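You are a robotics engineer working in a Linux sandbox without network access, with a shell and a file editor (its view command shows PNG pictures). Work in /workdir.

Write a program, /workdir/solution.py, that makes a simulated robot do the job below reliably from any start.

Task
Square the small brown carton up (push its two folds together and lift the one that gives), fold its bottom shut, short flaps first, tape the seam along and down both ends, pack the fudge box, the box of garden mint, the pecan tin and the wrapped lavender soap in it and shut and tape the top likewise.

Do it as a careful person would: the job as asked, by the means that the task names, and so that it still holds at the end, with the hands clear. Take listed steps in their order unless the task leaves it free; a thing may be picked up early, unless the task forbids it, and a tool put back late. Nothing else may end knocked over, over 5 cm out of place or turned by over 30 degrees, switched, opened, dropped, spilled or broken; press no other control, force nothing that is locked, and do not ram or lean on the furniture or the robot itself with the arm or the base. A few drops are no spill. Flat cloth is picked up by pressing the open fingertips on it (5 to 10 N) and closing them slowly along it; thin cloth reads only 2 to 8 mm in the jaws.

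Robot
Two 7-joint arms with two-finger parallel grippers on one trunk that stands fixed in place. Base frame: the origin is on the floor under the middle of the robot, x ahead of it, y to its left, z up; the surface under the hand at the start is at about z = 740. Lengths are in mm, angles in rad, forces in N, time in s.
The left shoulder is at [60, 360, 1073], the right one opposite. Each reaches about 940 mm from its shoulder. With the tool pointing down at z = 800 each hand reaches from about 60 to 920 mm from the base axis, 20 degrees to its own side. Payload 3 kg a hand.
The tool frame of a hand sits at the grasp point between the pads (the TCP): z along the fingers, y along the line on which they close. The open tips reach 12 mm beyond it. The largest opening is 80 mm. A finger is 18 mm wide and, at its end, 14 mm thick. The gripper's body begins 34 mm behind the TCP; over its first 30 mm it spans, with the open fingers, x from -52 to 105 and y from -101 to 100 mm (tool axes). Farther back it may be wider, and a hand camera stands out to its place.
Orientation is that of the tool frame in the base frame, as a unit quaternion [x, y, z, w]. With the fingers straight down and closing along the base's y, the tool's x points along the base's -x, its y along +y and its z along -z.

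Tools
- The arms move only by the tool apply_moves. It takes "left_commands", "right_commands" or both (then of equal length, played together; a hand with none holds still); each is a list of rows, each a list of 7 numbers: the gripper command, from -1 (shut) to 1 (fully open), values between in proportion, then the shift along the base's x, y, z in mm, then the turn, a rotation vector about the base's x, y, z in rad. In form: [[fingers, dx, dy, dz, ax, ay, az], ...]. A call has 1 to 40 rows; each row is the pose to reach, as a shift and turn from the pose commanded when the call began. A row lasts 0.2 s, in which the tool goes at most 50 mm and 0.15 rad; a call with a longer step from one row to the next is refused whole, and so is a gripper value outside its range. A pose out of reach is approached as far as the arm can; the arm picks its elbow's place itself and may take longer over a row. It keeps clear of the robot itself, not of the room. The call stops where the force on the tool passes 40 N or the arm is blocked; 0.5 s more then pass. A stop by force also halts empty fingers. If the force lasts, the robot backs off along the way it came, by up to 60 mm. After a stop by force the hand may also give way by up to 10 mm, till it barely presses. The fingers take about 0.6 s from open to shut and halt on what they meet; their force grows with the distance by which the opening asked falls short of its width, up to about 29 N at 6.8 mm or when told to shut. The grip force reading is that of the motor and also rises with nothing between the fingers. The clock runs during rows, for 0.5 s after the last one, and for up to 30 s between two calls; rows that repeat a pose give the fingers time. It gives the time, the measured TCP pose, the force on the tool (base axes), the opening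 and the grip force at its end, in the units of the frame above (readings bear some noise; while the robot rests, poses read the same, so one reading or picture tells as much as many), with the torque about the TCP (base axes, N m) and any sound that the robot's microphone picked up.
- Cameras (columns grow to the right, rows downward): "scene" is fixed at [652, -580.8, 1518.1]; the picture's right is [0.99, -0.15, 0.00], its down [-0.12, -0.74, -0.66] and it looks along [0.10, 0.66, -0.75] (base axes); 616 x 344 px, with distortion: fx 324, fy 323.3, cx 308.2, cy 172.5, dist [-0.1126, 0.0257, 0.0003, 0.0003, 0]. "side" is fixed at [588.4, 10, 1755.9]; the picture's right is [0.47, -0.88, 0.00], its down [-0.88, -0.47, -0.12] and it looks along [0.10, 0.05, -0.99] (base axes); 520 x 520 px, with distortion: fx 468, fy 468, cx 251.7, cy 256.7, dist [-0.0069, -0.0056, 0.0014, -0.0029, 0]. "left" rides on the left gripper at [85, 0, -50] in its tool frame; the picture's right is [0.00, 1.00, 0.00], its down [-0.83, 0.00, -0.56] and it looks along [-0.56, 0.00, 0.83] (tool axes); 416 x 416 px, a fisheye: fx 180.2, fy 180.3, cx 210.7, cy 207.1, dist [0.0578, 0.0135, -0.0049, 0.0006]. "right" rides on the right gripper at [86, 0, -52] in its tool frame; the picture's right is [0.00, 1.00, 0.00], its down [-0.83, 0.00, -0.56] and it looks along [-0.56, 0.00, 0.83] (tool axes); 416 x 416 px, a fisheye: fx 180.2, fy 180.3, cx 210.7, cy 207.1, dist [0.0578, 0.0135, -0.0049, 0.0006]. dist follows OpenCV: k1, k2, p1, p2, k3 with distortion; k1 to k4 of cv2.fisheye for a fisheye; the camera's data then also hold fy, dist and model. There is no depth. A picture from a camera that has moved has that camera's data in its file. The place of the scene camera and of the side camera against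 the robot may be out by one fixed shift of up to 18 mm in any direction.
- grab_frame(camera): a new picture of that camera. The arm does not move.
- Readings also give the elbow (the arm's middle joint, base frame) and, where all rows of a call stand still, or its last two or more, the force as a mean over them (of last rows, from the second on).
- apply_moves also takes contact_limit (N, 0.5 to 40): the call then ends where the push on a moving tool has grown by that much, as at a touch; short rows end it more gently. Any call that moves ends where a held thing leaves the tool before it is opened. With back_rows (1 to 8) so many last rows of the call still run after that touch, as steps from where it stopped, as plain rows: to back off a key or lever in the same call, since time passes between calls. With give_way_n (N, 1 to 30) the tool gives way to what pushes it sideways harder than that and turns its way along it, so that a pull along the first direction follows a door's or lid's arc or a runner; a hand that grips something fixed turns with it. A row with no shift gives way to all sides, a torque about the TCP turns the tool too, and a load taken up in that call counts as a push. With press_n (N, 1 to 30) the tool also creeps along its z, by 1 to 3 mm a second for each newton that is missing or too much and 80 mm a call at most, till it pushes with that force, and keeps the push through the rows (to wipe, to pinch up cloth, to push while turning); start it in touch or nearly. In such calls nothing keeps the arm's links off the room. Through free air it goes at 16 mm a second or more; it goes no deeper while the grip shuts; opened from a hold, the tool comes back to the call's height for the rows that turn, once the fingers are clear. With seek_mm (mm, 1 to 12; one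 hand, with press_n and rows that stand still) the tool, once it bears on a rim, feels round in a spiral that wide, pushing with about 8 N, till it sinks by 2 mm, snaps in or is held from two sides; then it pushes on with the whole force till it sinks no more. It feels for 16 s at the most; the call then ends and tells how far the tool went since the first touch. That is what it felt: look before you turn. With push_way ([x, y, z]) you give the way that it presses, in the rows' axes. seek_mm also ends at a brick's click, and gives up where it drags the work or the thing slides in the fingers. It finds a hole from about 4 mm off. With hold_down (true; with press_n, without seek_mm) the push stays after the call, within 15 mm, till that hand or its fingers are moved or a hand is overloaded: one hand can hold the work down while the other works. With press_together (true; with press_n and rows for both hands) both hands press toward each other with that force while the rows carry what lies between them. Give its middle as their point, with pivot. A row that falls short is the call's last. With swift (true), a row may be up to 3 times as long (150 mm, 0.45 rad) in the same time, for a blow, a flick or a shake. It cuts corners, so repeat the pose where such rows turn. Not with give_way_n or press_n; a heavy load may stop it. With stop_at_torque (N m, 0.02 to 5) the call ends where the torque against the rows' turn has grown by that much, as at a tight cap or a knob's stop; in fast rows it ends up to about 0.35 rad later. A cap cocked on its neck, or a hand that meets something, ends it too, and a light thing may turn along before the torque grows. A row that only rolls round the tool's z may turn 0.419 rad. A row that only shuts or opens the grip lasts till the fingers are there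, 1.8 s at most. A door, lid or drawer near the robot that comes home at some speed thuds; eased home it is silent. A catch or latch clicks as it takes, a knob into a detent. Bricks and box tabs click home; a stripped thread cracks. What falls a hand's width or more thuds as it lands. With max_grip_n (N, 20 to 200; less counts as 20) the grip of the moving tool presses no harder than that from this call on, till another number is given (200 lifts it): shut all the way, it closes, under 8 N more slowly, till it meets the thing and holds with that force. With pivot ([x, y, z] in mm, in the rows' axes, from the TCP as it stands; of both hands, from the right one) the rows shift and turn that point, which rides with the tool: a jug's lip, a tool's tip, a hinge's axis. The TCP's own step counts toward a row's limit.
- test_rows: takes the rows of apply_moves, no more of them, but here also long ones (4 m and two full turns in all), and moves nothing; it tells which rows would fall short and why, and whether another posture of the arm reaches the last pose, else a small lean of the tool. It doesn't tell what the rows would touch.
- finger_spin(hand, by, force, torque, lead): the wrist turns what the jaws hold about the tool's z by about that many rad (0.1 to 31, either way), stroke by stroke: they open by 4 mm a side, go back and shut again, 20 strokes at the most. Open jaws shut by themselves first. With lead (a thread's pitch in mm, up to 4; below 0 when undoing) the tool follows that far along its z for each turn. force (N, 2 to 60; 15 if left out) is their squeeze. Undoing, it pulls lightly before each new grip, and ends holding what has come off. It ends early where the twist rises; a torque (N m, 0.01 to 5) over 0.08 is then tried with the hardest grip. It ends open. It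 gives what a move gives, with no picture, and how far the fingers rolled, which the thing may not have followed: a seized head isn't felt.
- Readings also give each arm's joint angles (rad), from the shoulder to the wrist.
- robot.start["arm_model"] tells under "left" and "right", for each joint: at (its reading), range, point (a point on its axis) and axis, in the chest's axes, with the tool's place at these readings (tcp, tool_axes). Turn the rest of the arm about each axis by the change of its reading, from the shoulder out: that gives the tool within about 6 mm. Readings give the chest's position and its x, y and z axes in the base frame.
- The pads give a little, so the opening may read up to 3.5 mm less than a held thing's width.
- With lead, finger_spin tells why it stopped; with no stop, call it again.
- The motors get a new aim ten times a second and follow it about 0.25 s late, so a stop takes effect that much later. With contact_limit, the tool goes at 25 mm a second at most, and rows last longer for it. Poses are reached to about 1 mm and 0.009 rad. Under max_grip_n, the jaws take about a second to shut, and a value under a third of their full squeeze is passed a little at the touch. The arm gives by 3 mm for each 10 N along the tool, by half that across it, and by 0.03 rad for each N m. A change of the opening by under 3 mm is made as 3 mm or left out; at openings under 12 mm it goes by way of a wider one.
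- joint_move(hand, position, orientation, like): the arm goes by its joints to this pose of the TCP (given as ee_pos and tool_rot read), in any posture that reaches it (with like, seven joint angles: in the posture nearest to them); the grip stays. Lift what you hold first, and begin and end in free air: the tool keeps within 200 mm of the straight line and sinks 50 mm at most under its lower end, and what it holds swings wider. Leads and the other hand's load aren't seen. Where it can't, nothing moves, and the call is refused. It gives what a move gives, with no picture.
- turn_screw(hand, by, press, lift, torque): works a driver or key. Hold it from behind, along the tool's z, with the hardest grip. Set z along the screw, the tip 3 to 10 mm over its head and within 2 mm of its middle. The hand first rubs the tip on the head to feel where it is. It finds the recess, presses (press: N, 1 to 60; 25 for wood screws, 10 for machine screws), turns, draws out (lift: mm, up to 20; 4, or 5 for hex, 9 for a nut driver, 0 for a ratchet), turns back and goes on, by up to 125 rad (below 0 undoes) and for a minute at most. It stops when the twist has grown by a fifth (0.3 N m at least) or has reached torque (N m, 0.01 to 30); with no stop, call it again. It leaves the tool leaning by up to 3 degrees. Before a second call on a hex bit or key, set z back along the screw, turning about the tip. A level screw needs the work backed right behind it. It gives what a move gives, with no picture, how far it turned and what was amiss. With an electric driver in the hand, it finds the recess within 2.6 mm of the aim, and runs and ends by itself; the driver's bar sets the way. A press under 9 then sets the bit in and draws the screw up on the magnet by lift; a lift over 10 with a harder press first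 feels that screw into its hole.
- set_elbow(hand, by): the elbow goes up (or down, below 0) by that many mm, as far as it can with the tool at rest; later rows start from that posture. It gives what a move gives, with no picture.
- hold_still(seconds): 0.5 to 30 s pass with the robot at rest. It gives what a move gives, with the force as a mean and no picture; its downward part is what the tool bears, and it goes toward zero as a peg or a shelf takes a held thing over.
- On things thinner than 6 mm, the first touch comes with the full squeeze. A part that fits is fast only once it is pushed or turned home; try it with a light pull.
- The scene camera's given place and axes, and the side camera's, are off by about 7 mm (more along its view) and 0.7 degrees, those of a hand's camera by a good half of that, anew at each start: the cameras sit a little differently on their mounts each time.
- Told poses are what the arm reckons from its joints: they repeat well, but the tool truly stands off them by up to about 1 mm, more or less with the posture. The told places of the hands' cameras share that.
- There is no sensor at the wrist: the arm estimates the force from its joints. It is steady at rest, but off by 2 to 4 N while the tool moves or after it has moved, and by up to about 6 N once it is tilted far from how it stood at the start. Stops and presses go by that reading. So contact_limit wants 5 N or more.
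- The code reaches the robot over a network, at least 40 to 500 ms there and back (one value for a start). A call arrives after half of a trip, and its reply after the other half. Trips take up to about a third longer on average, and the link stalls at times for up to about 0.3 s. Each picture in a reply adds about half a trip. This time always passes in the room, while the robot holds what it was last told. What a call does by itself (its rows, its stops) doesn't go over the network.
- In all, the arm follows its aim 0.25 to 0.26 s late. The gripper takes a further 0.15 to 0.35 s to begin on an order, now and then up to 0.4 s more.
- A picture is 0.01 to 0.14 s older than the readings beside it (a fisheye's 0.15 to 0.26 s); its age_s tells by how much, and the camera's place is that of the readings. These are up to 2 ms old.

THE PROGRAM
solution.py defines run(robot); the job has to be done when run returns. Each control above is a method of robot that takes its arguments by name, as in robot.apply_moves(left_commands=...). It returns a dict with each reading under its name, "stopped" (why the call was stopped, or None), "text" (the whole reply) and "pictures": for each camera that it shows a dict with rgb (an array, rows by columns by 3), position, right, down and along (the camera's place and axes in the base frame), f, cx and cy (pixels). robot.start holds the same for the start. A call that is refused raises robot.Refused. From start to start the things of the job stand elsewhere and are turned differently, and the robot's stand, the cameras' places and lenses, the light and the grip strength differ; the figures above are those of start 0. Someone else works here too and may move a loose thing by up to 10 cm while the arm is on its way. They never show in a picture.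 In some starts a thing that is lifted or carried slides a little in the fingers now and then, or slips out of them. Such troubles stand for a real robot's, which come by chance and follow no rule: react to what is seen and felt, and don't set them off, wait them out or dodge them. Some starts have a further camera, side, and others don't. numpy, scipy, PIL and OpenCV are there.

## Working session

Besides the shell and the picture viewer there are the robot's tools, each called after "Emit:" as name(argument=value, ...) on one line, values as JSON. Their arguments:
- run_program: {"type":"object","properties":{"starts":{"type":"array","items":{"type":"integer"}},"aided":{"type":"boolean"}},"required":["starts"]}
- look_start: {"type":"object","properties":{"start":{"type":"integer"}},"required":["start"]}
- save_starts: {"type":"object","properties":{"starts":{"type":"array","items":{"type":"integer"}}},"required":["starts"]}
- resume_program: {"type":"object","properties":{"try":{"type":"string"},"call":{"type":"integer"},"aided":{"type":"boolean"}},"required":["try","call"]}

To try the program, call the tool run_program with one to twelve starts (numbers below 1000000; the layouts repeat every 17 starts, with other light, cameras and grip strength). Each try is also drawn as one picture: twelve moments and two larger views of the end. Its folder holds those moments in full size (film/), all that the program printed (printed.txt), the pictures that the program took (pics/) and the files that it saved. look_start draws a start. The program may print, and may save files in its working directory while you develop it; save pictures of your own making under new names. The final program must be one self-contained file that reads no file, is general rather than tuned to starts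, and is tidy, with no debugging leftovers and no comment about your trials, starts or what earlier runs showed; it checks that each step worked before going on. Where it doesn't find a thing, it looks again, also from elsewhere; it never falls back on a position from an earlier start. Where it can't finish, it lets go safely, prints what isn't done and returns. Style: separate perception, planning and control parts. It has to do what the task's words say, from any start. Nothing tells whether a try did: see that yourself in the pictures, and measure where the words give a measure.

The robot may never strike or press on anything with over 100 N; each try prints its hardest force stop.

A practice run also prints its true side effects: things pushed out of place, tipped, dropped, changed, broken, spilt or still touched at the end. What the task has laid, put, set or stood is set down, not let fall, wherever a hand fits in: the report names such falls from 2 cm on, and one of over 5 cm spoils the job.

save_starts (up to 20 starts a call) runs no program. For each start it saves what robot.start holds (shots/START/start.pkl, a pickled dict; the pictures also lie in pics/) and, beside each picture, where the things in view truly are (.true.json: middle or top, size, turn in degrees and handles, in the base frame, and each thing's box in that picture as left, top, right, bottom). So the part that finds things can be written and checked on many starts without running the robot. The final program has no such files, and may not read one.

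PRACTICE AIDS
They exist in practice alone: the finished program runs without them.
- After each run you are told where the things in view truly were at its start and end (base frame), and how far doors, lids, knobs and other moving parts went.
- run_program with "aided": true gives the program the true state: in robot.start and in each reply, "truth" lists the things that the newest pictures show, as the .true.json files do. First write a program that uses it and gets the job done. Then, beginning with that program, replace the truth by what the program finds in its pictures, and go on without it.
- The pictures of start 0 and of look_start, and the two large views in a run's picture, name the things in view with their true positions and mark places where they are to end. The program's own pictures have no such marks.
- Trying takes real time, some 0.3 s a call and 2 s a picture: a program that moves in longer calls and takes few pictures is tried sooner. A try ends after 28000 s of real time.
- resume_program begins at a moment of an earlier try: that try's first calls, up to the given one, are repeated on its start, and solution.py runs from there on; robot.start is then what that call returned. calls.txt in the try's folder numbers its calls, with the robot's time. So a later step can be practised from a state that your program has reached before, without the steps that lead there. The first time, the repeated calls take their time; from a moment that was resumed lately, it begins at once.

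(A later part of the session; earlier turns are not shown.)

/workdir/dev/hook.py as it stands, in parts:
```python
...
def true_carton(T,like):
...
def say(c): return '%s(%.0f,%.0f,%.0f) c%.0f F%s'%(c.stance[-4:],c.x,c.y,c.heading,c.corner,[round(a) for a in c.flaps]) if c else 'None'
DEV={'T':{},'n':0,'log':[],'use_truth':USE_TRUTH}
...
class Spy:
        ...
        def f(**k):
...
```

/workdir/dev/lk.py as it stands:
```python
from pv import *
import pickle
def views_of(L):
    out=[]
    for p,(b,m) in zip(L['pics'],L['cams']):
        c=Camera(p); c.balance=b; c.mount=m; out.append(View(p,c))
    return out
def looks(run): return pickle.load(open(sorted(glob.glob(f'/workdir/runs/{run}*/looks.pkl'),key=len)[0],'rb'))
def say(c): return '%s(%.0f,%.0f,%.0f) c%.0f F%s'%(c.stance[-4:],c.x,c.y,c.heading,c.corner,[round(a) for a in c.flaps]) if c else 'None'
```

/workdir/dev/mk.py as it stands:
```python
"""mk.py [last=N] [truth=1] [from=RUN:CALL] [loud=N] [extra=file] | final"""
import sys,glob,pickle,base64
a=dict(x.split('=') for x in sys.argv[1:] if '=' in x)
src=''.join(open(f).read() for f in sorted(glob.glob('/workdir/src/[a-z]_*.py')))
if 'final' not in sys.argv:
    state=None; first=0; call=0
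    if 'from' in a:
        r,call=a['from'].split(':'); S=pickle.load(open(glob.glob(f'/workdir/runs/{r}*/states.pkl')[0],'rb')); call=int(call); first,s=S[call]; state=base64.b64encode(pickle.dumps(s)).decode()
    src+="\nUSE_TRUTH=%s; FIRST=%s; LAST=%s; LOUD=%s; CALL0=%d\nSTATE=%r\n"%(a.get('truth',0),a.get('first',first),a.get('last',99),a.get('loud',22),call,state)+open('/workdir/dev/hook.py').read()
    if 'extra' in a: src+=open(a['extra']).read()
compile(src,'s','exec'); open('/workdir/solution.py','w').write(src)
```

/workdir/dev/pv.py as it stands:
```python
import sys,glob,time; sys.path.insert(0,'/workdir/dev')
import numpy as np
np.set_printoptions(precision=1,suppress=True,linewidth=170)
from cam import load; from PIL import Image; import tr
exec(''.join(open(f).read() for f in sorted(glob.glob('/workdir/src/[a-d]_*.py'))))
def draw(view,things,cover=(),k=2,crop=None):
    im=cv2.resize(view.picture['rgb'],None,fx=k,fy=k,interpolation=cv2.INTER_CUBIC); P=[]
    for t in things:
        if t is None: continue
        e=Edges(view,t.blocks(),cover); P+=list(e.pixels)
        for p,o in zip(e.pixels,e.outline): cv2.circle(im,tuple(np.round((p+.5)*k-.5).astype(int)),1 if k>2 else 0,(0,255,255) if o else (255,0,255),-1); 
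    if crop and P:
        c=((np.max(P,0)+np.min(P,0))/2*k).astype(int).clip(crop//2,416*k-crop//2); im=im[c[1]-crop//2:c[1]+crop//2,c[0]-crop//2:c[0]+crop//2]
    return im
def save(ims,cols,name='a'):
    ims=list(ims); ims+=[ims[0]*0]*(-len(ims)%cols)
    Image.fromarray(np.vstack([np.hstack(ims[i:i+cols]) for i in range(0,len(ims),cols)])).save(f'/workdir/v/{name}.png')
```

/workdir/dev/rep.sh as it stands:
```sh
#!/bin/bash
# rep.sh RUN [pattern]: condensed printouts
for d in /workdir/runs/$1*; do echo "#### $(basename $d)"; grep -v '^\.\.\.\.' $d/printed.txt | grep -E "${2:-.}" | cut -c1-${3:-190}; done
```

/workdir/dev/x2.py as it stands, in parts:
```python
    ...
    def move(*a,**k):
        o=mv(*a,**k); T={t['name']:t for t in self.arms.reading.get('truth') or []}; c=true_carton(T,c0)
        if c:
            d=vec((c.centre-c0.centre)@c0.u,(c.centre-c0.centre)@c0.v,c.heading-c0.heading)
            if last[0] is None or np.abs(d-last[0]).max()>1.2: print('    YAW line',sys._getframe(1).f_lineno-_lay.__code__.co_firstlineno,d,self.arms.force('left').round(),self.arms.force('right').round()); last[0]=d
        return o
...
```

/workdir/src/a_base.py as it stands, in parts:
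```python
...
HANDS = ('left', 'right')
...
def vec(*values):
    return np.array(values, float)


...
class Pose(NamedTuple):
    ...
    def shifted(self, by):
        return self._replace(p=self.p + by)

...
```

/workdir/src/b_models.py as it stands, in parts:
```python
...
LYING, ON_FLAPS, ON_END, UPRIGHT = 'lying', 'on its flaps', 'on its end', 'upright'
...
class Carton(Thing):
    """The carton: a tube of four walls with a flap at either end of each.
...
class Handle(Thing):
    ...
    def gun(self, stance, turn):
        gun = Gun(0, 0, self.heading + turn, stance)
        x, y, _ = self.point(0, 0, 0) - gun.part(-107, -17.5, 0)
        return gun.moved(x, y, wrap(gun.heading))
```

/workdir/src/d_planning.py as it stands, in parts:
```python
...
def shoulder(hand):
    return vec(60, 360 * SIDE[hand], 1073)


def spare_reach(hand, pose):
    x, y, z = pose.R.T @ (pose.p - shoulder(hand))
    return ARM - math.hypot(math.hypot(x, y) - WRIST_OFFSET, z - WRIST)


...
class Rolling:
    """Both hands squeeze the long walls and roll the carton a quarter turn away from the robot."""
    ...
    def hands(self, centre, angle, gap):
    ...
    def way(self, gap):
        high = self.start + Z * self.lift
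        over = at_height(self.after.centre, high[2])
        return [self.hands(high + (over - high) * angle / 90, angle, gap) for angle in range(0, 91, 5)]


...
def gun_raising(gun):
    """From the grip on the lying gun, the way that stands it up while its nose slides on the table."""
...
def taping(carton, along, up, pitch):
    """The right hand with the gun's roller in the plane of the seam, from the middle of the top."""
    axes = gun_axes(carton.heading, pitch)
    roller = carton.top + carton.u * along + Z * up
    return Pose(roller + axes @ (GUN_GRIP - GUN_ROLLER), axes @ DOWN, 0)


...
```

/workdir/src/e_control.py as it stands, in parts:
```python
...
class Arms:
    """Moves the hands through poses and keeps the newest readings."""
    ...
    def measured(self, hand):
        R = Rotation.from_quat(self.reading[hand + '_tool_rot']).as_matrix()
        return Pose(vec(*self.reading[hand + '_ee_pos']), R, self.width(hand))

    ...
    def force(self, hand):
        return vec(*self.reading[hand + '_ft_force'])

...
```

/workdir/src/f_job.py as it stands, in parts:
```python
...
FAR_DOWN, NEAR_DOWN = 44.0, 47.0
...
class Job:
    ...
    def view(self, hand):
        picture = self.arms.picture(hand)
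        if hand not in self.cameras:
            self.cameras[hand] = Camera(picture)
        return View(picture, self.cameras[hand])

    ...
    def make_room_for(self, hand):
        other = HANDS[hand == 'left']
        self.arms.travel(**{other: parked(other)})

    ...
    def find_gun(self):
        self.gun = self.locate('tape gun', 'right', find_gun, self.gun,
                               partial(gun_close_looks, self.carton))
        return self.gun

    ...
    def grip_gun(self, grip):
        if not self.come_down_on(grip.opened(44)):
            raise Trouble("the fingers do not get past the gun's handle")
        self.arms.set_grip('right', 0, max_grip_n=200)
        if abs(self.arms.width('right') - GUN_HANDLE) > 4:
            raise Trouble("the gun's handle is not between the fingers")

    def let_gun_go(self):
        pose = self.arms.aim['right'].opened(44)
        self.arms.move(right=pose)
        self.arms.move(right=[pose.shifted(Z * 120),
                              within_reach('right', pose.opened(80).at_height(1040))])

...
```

```bash
cd /workdir; grep -l "roll_over.*out of reach" runs/08*/printed.txt runs/07[5-9]*/printed.txt; for r in 082_start1 082_start12 080_start12; do grep '[a-z]' runs/$r/printed.txt | sed -n '/TAPE/,/== 6/p' | cut -c1-200 | head -8; done; cd dev; cat > e28.py <<'E'
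from lk import *
for L in looks('091_start44'):
    if 285<L['n']<365:
        T=L['T']; print(L['n'],L.get('what'),[(k[19:],t['centre'],t.get('yaw')) for k,t in T.items() if k in('small brown carton','small brown carton back wall')])
for x,y in ((683,-109),(683,-169),(688,-159),(620,-130)):
    c=Carton(x,y,-19,ON_FLAPS,87); p=Rolling(c); q=Rolling(p.after)
    print([round(min(spare_reach(h,w[i]) for w in P.way(-5)+[P.hands(P.after.centre,90,-5)])) for P in (p,q) for i,h in enumerate(HANDS)], np.linalg.norm(vec(x,y)-shoulder('left')[:2]))
E
python e28.py; sed -n 292,322p ../runs/091_start44/calls.txt | tr '\n' ';'; ls ../runs/091_start44/film
```

```text
  TAPE #120 [1.0, 1.0, 1.0] laps(693,-168,-10) c88 F[100, 100, 90, 89] a0.78
  look #123 t307 laps(694,-167,-9) c87 F[100, 100, 89, 89] a0.70 | true laps(695,-169,-10) c88 F[91, 91, 90, 90] 0.3s
== 5 turning the carton over #123 t307
  look #138 t347 ight(694,-163,-10) c92 F[1, 1, 1, -2] a0.76 | true ight(695,-166,-10) c92 F[0, 0, 0, 0] 1.0s
== 6 opening the top #138 t347
  TAPE #408 [1.0, 0.88, 1.0] ight(695,-167,-14) c93 F[89, 90, 90, 90] a0.72
  look #411 t921 ight(696,-166,-12) c91 F[89, 90, 89, 90] a0.68 | true ight(697,-169,-14) c92 F[90, 91, 90, 90] 0.3s
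== end #412 t923
  TAPE #124 [1.0, 1.0, 1.0] laps(708,-155,-10) c88 F[98, 98, 90, 90] a0.80
  look #127 t319 laps(709,-154,-9) c87 F[98, 98, 89, 89] a0.71 | true laps(708,-154,-9) c88 F[91, 90, 90, 90] 0.3s
== 5 turning the carton over #128 t322
  look #143 t361 ight(709,-150,-10) c93 F[0, 1, 2, -1] a0.78 | true ight(709,-152,-10) c92 F[0, 0, 0, 0] 1.0s
== 6 opening the top #143 t361
  TAPE #337 [1.0, 0.88, 1.0] ight(714,-152,-11) c93 F[90, 89, 90, 90] a0.72
  look #340 t806 ight(715,-152,-10) c92 F[90, 89, 89, 90] a0.66 | true ight(714,-152,-10) c92 F[90, 90, 90, 90] 0.3s
== end #340 t806
291 None [('', [597.0, -203.0, 792.0], 159.0), ('back wall', [646.0, -57.0, 792.0], None)]
296 find_gun [('', [597.0, -203.0, 792.0], 159.0), ('back wall', [646.0, -57.0, 792.0], None)]
303 find_gun [('', [597.0, -203.0, 792.0], 159.0), ('back wall', [646.0, -57.0, 792.0], None)]
329 find_gun [('', [537.0, -121.0, 792.0], 103.0), ('back wall', [646.0, -57.0, 792.0], None)]
334 find_gun [('', [537.0, -121.0, 792.0], 103.0), ('back wall', [646.0, -57.0, 792.0], None)]
345 find_gun [('', [537.0, -121.0, 792.0], 103.0), ('back wall', [686.0, -82.0, 792.0], None)]
357 find_gun [('', [537.0, -121.0, 792.0], 103.0), ('back wall', [686.0, -82.0, 792.0], None)]
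360 None [('', [537.0, -121.0, 792.0], 103.0), ('back wall', [686.0, -82.0, 792.0], None)]
364 tape [('', [537.0, -121.0, 792.0], 103.0), ('back wall', [686.0, -82.0, 792.0], None)]
[21, 225, -12, 191] 779.8012567314828
[4, 221, -30, 186] 817.2943166326314
[2, 218, -31, 183] 814.7054682521776
[74, 284, 40, 248] 744.1102068914255
292 678.8 s apply_moves;293 680.6 s apply_moves;294 680.8 s grab_frame;295 682.7 s apply_moves;296 682.9 s grab_frame;297 685.9 s apply_moves;298 688.8 s apply_moves;299 690.8 s apply_moves;300 692.6 s apply_moves;301 692.8 s grab_frame;302 694.7 s apply_moves;303 694.9 s grab_frame;304 697.1 s apply_moves;305 699.2 s apply_moves;306 702.0 s apply_moves;307 703.6 s apply_moves;308 708.5 s apply_moves;309 711.5 s apply_moves;310 713.8 s apply_moves;311 715.0 s apply_moves;312 716.1 s apply_moves;313 717.1 s apply_moves;314 718.2 s apply_moves;315 727.0 s apply_moves;316 729.3 s apply_moves;317 733.4 s apply_moves;318 735.0 s apply_moves;319 736.8 s apply_moves;320 738.5 s joint_move;321 745.7 s apply_moves;322 747.4 s apply_moves;00_0s.png
01_39s.png
02_65s.png
03_102s.png
04_165s.png
05_240s.png
06_300s.png
07_420s.png
08_579s.png
09_757s.png
10_842s.png
11_967s.png
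```

```bash
cd /workdir/dev; cat > e28.py <<'E'
from lk import *
for x,y in ((683,-109),(683,-169),(688,-159),(695,-169),(708,-154),(630,-150),(620,-130)):
  o=[]
  for h in (-19,-10,-5,0,5):
    c=Carton(x,y,h,ON_FLAPS,87); p=Rolling(c); q=Rolling(p.after)
    o.append([round(min(spare_reach('left',w[0]) for w in P.way(-5)+[P.hands(P.after.centre,90,-5),P.hands(P.after.centre,90,20),P.hands(P.start,0,20)])) for P in (p,q)])
  print(x,y,o)
E
python e28.py; cd ..; python - <<'E'
from PIL import Image
import glob
fs=sorted(glob.glob('runs/091_start44/pics/*.png')); print([f.split('/')[-1] for f in fs if 380<int(f.split('/')[-1][:3])<470])
E
```

```text
683 -109 [[18, -14], [66, 32], [89, 55], [112, 78], [133, 99]]
683 -169 [[4, -30], [48, 14], [71, 37], [92, 58], [112, 79]]
688 -159 [[2, -32], [46, 12], [70, 35], [91, 57], [111, 78]]
695 -169 [[-8, -41], [37, 3], [60, 26], [81, 48], [101, 68]]
708 -154 [[-16, -49], [30, -4], [53, 19], [75, 41], [95, 62]]
630 -150 [[58, 25], [102, 68], [125, 90], [146, 112], [166, 132]]
620 -130 [[73, 39], [118, 83], [141, 106], [162, 128], [182, 148]]
['381_right.png', '383_right.png', '392_right.png', '394_right.png', '405_right.png', '407_right.png', '409_left.png', '410_right.png', '413_left.png', '414_right.png', '423_left.png', '424_right.png', '431_left.png', '432_right.png', '438_right.png', '440_right.png', '468_right.png']
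```

View /workdir/runs/091_start44/film/09_757s.png

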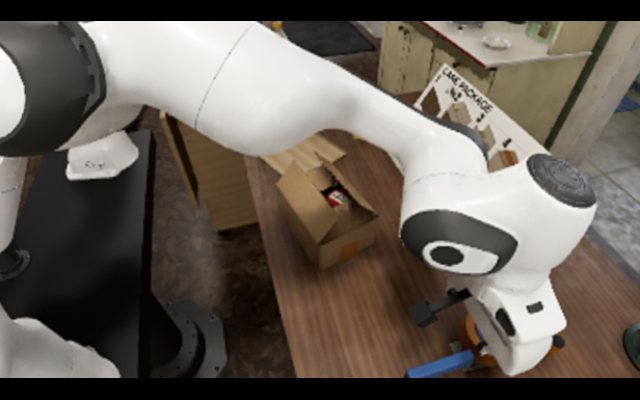

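```bash
cd /workdir; cat > dev/x3.py <<'E'

_mv=Arms._play; C0=[Carton(622,-130,-21,UPRIGHT,92)]
def play(self,rows,options):
    n=max(map(len,rows.values())); fr=sys._getframe(2)
    f=_mv(self,rows,options); T={t['name']:t for t in self.reading.get('truth') or []}; c=true_carton(T,C0[0])
    print('   #%d'%DEV['n'],fr.f_code.co_name,fr.f_lineno,self.aim['left'].p.round(),self.aim['right'].p.round(),self.force('left').round(),self.force('right').round(),say(c),self.heard)
    if DEV['n']>=318: raise SystemExit
    return f
Arms._play=play
E
python dev/mk.py from=091_start44:291 extra=dev/x3.py
```

```text
(no output)
```

Emit:
resume_program(try="091_start44", call=291, aided=true)

```text
start 44: the program ran to its end; ended at 729 s after 27 calls; force stops 0; side effects: none; picture: runs/092_start44/film.png
truly, at the start (base frame, mm): fudge box middle [689.0, 176.0, 760.0], turned 115.0 degrees; small brown carton inside top [572.0, -105.0, 818.0], turned -98.0 degrees; box of garden mint middle [599.0, 133.0, 764.0], turned 115.0 degrees; pecan tin middle [648.0, 263.0, 763.0], turned 115.0 degrees; wrapped lavender soap middle [562.0, 223.0, 757.0], turned 115.0 degrees; small brown carton back wall middle [596.0, -259.0, 751.0], turned to 178.0 degrees (shut 90.0, open 0.0); small brown carton back bottom flap middle [508.0, -247.0, 751.0], turned to 0.0 degrees (shut 90.0, open 0.0); small brown carton right wall middle [592.0, -289.0, 744.0], turned to 2.0 degrees (shut 90.0, open 0.0); small brown carton right bottom flap middle [508.0, -278.0, 744.0], turned to -0.0 degrees (shut 90.0, open 0.0); small brown carton back top flap middle [684.0, -271.0, 751.0], turned to 0.0 degrees (shut 90.0, open 0.0); small brown carton front bottom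 flap middle [528.0, -99.0, 742.0], turned to 0.0 degrees (shut 90.0, open 0.0); small brown carton left wall middle [620.0, -81.0, 748.0], turned to 2.0 degrees (shut 90.0, open 0.0); small brown carton right top flap middle [676.0, -301.0, 744.0], turned to -0.0 degrees (shut 90.0, open 0.0); small brown carton left bottom flap middle [536.0, -70.0, 748.0], turned to 0.0 degrees (shut 90.0, open 0.0); small brown carton front top flap middle [704.0, -123.0, 742.0], turned to 0.0 degrees (shut 90.0, open 0.0); small brown carton left top flap middle [705.0, -92.0, 748.0], turned to 0.0 degrees (shut 90.0, open 0.0)
truly, at the end (base frame, mm): small brown carton middle [594.0, -201.0, 792.0], turned 159.0 degrees; fudge box middle [608.0, -155.0, 759.0], turned 69.0 degrees; small brown carton inside top [621.0, -129.0, 748.0], turned 159.0 degrees; box of garden mint middle [633.0, -87.0, 767.0], turned -22.0 degrees; pecan tin middle [633.0, -90.0, 806.0], turned 178.0 degrees; wrapped lavender soap middle [606.0, -156.0, 788.0], turned 159.0 degrees; blue tape gun middle [768.0, -283.0, 801.0], turned -171.0 degrees; small brown carton front top flap middle [603.0, -177.0, 872.0], turned to 41.3 degrees (shut 90.0, open 0.0); lid middle [650.0, 560.0, 1010.0], turned 90.0 degrees; small brown carton left top flap middle [682.0, -154.0, 839.0], turned to 90.0 degrees (shut 90.0, open 0.0); small brown carton left wall middle [718.0, -166.0, 792.0], turned to 87.7 degrees (shut 90.0, open 0.0); wooden gift tray middle [625.0, 195.0, 745.0], turned 115.0 degrees; small brown carton left bottom flap middle [682.0, -154.0, 745.0], turned to 89.7 degrees (shut 90.0, open 0.0); small brown carton front bottom flap middle [608.0, -165.0, 742.0], turned to 90.0 degrees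 (shut 90.0, open 0.0); water bottle middle [650.0, 560.0, 906.0], turned 90.0 degrees; small brown carton back top flap middle [634.0, -79.0, 872.0], turned to 41.3 degrees (shut 90.0, open 0.0)
truly, parts that move: small brown carton back wall turns from 90 (shut) to 0 (open) degrees: 178 at the start, 45 to 178 on the way, 92.3 at the end; small brown carton back bottom flap turns from 90 (shut) to 0 (open) degrees: 0 at the start, -5.7 to 90.3 on the way, 90 at the end; small brown carton right wall turns from 90 (shut) to 0 (open) degrees: 2 at the start, 2 to 135 on the way, 87.7 at the end; small brown carton right bottom flap turns from 90 (shut) to 0 (open) degrees: -0 at the start, -0 to 149.6 on the way, 89.7 at the end; small brown carton back top flap turns from 90 (shut) to 0 (open) degrees: 0 at the start, -122.4 to 90.3 on the way, 41.3 at the end; small brown carton front bottom flap turns from 90 (shut) to 0 (open) degrees: 0 at the start, -5.8 to 90.3 on the way, 90 at the end; small brown carton left wall turns from 90 (shut) to 0 (open) degrees: 2 at the start, 2 to 135 on the way, 87.7 at the end; small brown carton right top flap turns from 90 (shut) to 0 (open) degrees: -0 at the start, -1 to 149.4 on the way, 90.3 at the end
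```

```bash
cd /workdir; dev/rep.sh 092 '[a-z]' 200
```

```text
#### 092_start44
== 12 taping the top #0 t675
   #292 travel 1380 [ 573.    3. 1062.] [ 717. -483. 1035.] [-0. -1.  0.] [-1.  2.  2.] ight(622,-130,-21) c92 F[90, 90, 36, 36] []
   #293 travel 1380 [ 573.    3. 1062.] [ 717. -483.  939.] [-0. -1.  0.] [-1.  1.  1.] ight(622,-130,-21) c92 F[90, 90, 36, 36] []
   #295 travel 1380 [ 573.    3. 1062.] [ 709. -505.  939.] [ 0. -0. -0.] [-0.  2.  2.] ight(622,-130,-21) c92 F[90, 90, 36, 36] []
  gun #296 (682,-482,-1) a0.91 err [-3.  -1.  -0.2] ('', [740.0, 798.0], 0)
   #297 tape_seam 1777 [ 556. -105.  919.] [ 709. -505.  939.] [-1. -2. -1.] [-1.  2.  2.] ight(622,-130,-21) c92 F[90, 90, 36, 36] []
   #298 hold_down 1798 [ 556. -105.  853.] [ 709. -505.  939.] [-1. -1. 11.] [-1.  2.  2.] ight(622,-130,-21) c92 F[90, 90, 89, 89] []
   #299 travel 1380 [ 556. -105.  853.] [ 717. -483. 1035.] [ 0. -2. 10.] [0. 2. 1.] ight(622,-130,-21) c92 F[90, 90, 90, 90] []
   #300 travel 1380 [ 556. -105.  853.] [ 717. -483.  939.] [-1. -1. 11.] [-1.  2.  1.] ight(622,-130,-21) c92 F[90, 90, 90, 90] []
   #302 travel 1380 [ 556. -105.  853.] [ 708. -505.  939.] [-0. -2. 11.] [-0.  3.  1.] ight(622,-130,-21) c92 F[90, 90, 90, 90] []
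  gun #303 (683,-481,-1) a0.91 err [-2.4 -0.4 -0.4] ('', [740.0, 798.0], 0)
   #304 travel 1380 [ 556. -105.  853.] [ 650. -498.  940.] [-0. -2. 10.] [2. 2. 2.] ight(622,-130,-21) c92 F[90, 90, 90, 90] []
   #305 come_down_on 1843 [ 556. -105.  853.] [ 650. -498.  822.] [-1. -1. 10.] [1. 1. 0.] ight(622,-130,-21) c92 F[90, 90, 90, 90] []
   #306 come_down_on 1844 [ 556. -105.  853.] [ 650. -498.  767.] [-1. -1. 11.] [0. 1. 1.] ight(622,-130,-21) c92 F[90, 90, 90, 90] []
    #307 tape gun in hand [-35.1  16.9  -1.7] w22.1 
   #307 move_one 1353 [ 556. -105.  853.] [ 650. -498.  767.] [-1. -1. 11.] [-1.  2.  6.] ight(622,-130,-21) c92 F[90, 90, 90, 90] []
   #308 tape_seam 1781 [ 556. -105.  853.] [ 650. -498.  962.] [-1. -1. 11.] [-3. -3.  4.] ight(622,-130,-21) c92 F[90, 90, 90, 90] []
    #309 lay_tape:1807 F[-3 -1  7][-2 -3  7] w80.0,0.0 stopped in row 10 (right hand): the held thing left the tool; the commanded pose is now th
   #309 lay_tape 1807 [ 556. -105.  853.] [ 808. -271.  958.] [-3. -1.  7.] [-2. -3.  7.] ight(622,-130,-21) c92 F[90, 90, 84, 85] []
Starting the step anew: stopped in row 10 (right hand): the held thing left the tool; the commanded pose is now the measured one.
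   #310 withdraw 1557 [ 556. -105.  863.] [ 808. -271.  958.] [-2.  0.  4.] [-2. -3.  7.] ight(622,-130,-21) c92 F[90, 90, 73, 73] []
   #311 withdraw 1559 [532. -96. 893.] [ 794. -309.  958.] [-1. -2. -2.] [-2. -3.  8.] ight(619,-128,-21) c92 F[90, 90, 44, 43] []
   #312 withdraw 1560 [ 532.  -96. 1050.] [ 794. -309. 1050.] [ 0. -1. -1.] [-0. -2.  6.] ight(619,-128,-21) c92 F[90, 90, 41, 41] []
   #313 travel 1380 [ 560.  240. 1130.] [ 794. -309. 1050.] [ 0. -2. -0.] [-0. -3.  6.] ight(618,-128,-21) c92 F[90, 90, 41, 41] []
    #314 locate:1512 F[ 0 -2  0][-1 -2  6] w80.0,80.0  right hand out of reach, approached as far as the arm can: row 7 (row 7: joint 7 at its end (1 is at the shoul
   #314 travel 1380 [ 560.  240. 1130.] [ 780. -340. 1047.] [-0. -2. -0.] [-1. -2.  6.] ight(618,-128,-21) c92 F[90, 90, 41, 41] []
    #315 jm travel right [0.0, 0.6, -0.3, 1.6, 1.5, 1.4, 2.1] -> [ 0.4  0.5 -0.8  1.6  0.4  1.2 -0.4] 
   #316 travel 1380 [ 560.  240. 1130.] [ 718. -482.  939.] [-0. -0. -0.] [-0.  1.  2.] ight(618,-128,-21) c92 F[90, 0, 41, 41] []
   #318 travel 1380 [ 560.  240. 1130.] [ 709. -505.  939.] [-0. -1. -0.] [-1.  2.  1.] ight(618,-128,-21) c92 F[90, 0, 41, 41] []
```

```bash
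cd /workdir/dev; cat > e28.py <<'E'
from lk import *
ims=[]
for L in looks('091_start44'):
    if L['n'] in (303,329):
        for v in views_of(L): ims.append(draw(v,[Carton(622,-130,-21,UPRIGHT,92,(90,90,90,90),(90,)*4)],k=1))
save(ims,4)
E
python e28.py; grep -v '^ *$' ../runs/091_start44/printed.txt | grep -n "#19[0-9]\|#2[0-5][0-9]" | cut -c1-170 | head -40
```

```text
49:  den mint #191 (601,133,-64) a1.00 err [2.1 0.1 0.7] ('', [744.0, 784.0], 0)
50:    #194 den mint in hand [-7.7  0.8 20.9] w69.8 
51:    #197 den mint in hand [-6.3 -1.2 21.5] w69.4 SLID
52:  look #205 t482 ight(627,-111,-108) c92 F[-1, 0, -70, -69] a0.74 | true ight(627,-111,-107) c92 F[0, -1, -70, -70] 1.0s
53:  den mint #208 (667,-127,67) a0.53 err [-1.  -3.7 -4.7] ('', [747.0, 787.0], 0)
54:== 9 packing the pecan tin #208 t488
55:  ecan tin #214 (647,262,-9) a0.89 err [ -0.6  -0.9 -34. ] ('', [744.0, 782.0], 0)
56:    #217 ecan tin in hand [-5.8 -1.3 20.2] w54.1 
57:  look #228 t521 ight(627,-111,-108) c93 F[-1, 0, -70, -68] a0.74 | true ight(627,-111,-107) c92 F[0, -1, -70, -70] 1.1s
58:  ecan tin #231 (666,-125,-4) a0.51 err [ 0.3 -1.8 -6. ] ('', [787.0, 825.0], 0)
59:== 10 packing the wrapped lavender soap #231 t528
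60:  der soap #237 (560,220,24) a0.99 err [-1.7 -2.7 -0.9] ('', [744.0, 770.0], 0)
61:    #240 der soap in hand [-24.2  -0.9   6.9] w49.8 
62:  look #251 t563 ight(627,-111,-108) c92 F[-1, 0, -70, -68] a0.73 | true ight(627,-111,-107) c92 F[0, -1, -70, -70] 1.1s
63:  der soap #254 (601,-103,-19) a0.78 err [ 2.5 -1.8 -1.4] ('', [776.0, 802.0], 0)
64:== 11 folding the top shut #254 t568
```

View /workdir/v/a.png

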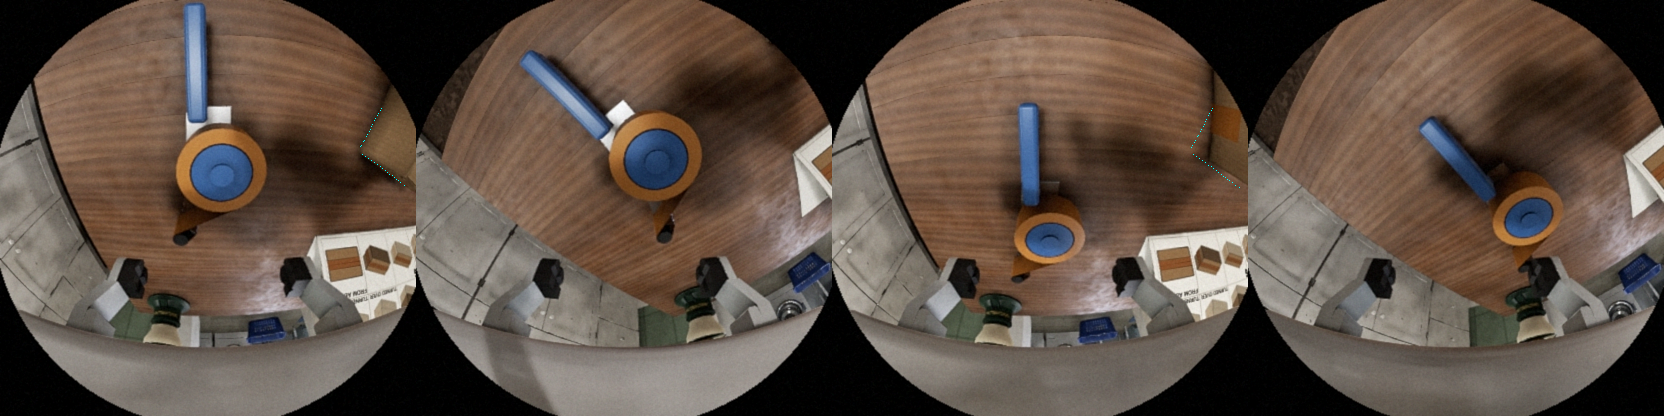

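```bash
cd /workdir; cat > dev/x3.py <<'E'

def shot(self,tag):
    v=self.view('right'); DEV['log'].append(dict(pics=[v.picture],what=tag,n=DEV['n'],cams=[(v.camera.balance,v.camera.mount)],T=dict(DEV['T']),pose=tuple(self.arms.measured('right'))))
def probe(self):
    arms=self.arms; self.make_room_for('right'); gun=self.find_gun(); way=gun_raising(gun)
    for s in (100,60,30,15,7,0):
        self.grip_gun(way[0].shifted(-gun.u*s)); self.shot('s%d'%s)
        if s: self.let_gun_go()
    arms.move(right=way); self.shot('up')
    arms.move(right=taping(self.carton,142,-FAR_DOWN,108).shifted(-self.carton.v*130)); self.shot('ready')
    arms.move(right=taping(self.carton,142,-FAR_DOWN,108)); self.shot('ready2')
    raise SystemExit
Job.tape=probe; Job.shot=shot
E
python dev/mk.py from=091_start44:291 extra=dev/x3.py
```

```text
(no output)
```

Emit:
resume_program(try="091_start44", call=291, aided=true)

```text
start 44: the program ran to its end; ended at 768 s after 52 calls; force stops 0; side effects: cp gun is still touched; picture: runs/093_start44/film.png
truly, at the start (base frame, mm): fudge box middle [689.0, 176.0, 760.0], turned 115.0 degrees; small brown carton inside top [572.0, -105.0, 818.0], turned -98.0 degrees; box of garden mint middle [599.0, 133.0, 764.0], turned 115.0 degrees; pecan tin middle [648.0, 263.0, 763.0], turned 115.0 degrees; wrapped lavender soap middle [562.0, 223.0, 757.0], turned 115.0 degrees; small brown carton back wall middle [596.0, -259.0, 751.0], turned to 178.0 degrees (shut 90.0, open 0.0); small brown carton back bottom flap middle [508.0, -247.0, 751.0], turned to 0.0 degrees (shut 90.0, open 0.0); small brown carton right wall middle [592.0, -289.0, 744.0], turned to 2.0 degrees (shut 90.0, open 0.0); small brown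 carton right bottom flap middle [508.0, -278.0, 744.0], turned to -0.0 degrees (shut 90.0, open 0.0); small brown carton back top flap middle [684.0, -271.0, 751.0], turned to 0.0 degrees (shut 90.0, open 0.0); small brown carton front bottom flap middle [528.0, -99.0, 742.0], turned to 0.0 degrees (shut 90.0, open 0.0); small brown carton left wall middle [620.0, -81.0, 748.0], turned to 2.0 degrees (shut 90.0, open 0.0); small brown carton right top flap middle [676.0, -301.0, 744.0], turned to -0.0 degrees (shut 90.0, open 0.0); small brown carton left bottom flap middle [536.0, -70.0, 748.0], turned to 0.0 degrees (shut 90.0, open 0.0); small brown carton front top flap middle [704.0, -123.0, 742.0], turned to 0.0 degrees (shut 90.0, open 0.0); small brown carton left top flap middle [705.0, -92.0, 748.0], turned to 0.0 degrees (shut 90.0, open 0.0)
truly, at the end (base frame, mm): small brown carton middle [597.0, -203.0, 792.0], turned 159.0 degrees; fudge box middle [611.0, -156.0, 760.0], turned 69.0 degrees; pecan tin middle [636.0, -91.0, 806.0], turned 178.0 degrees; wrapped lavender soap middle [609.0, -158.0, 789.0], turned 159.0 degrees; blue tape gun middle [837.0, -215.0, 919.0], turned 162.0 degrees; small brown carton left top flap middle [685.0, -155.0, 839.0], turned to 90.0 degrees (shut 90.0, open 0.0); small brown carton left wall middle [722.0, -167.0, 792.0], turned to 87.7 degrees (shut 90.0, open 0.0); small brown carton front top flap middle [605.0, -182.0, 874.0], turned to 35.9 degrees (shut 90.0, open 0.0); carton leaflet middle [978.0, -60.0, 873.0], turned -90.0 degrees; small brown carton back top flap middle [638.0, -78.0, 874.0], turned to 36.2 degrees (shut 90.0, open 0.0); small brown carton left bottom flap middle [685.0, -155.0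, 745.0], turned to 89.7 degrees (shut 90.0, open 0.0); small brown carton back wall middle [646.0, -57.0, 792.0], turned to 92.3 degrees (shut 90.0, open 0.0); small brown carton back bottom flap middle [632.0, -92.0, 742.0], turned to 90.0 degrees (shut 90.0, open 0.0); small brown carton right top flap middle [558.0, -104.0, 839.0], turned to 90.3 degrees (shut 90.0, open 0.0); lid middle [650.0, 560.0, 1010.0], turned 90.0 degrees; small brown carton right wall middle [522.0, -92.0, 792.0], turned to 87.7 degrees (shut 90.0, open 0.0)
truly, parts that move: small brown carton back wall turns from 90 (shut) to 0 (open) degrees: 178 at the start, 92.3 to 178 on the way, 92.3 at the end; small brown carton back bottom flap turns from 90 (shut) to 0 (open) degrees: 0 at the start, 0 to 90 on the way, 90 at the end; small brown carton right wall turns from 90 (shut) to 0 (open) degrees: 2 at the start, 2 to 87.7 on the way, 87.7 at the end; small brown carton right bottom flap turns from 90 (shut) to 0 (open) degrees: -0 at the start, -0 to -0 on the way, -0 at the end; small brown carton back top flap turns from 90 (shut) to 0 (open) degrees: 0 at the start, 0 to 36.2 on the way, 36.2 at the end; small brown carton front bottom flap turns from 90 (shut) to 0 (open) degrees: 0 at the start, 0 to 90 on the way, 90 at the end; small brown carton left wall turns from 90 (shut) to 0 (open) degrees: 2 at the start, 2 to 87.7 on the way, 87.7 at the end; small brown carton right top flap turns from 90 (shut) to 0 (open) degrees: -0 at the start, -0 to 90.3 on the way, 90.3 at the end
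```

```bash
cd /workdir/dev; ./rep.sh 093 '[a-z]' 200; cat > e28.py <<'E'
from lk import *
save([L['pics'][0]['rgb'] for L in looks('093_start44') if 'pose' in L],3)
E
python e28.py
```

```text
#### 093_start44
== 12 taping the top #0 t675
  gun #297 (683,-482,-1) a0.92 err [-2.2 -0.6 -0.4] ('', [740.0, 798.0], 0)
    #315 tape gun in hand [-64.6  17.3  -2.3] w22.1 
    #322 tape gun in hand [-49.5  17.7  -2.1] w22.1 
    #329 tape gun in hand [-40.7  17.6  -1.9] w22.1 
    #336 tape gun in hand [-33.2  16.9  -2.3] w22.1 
```

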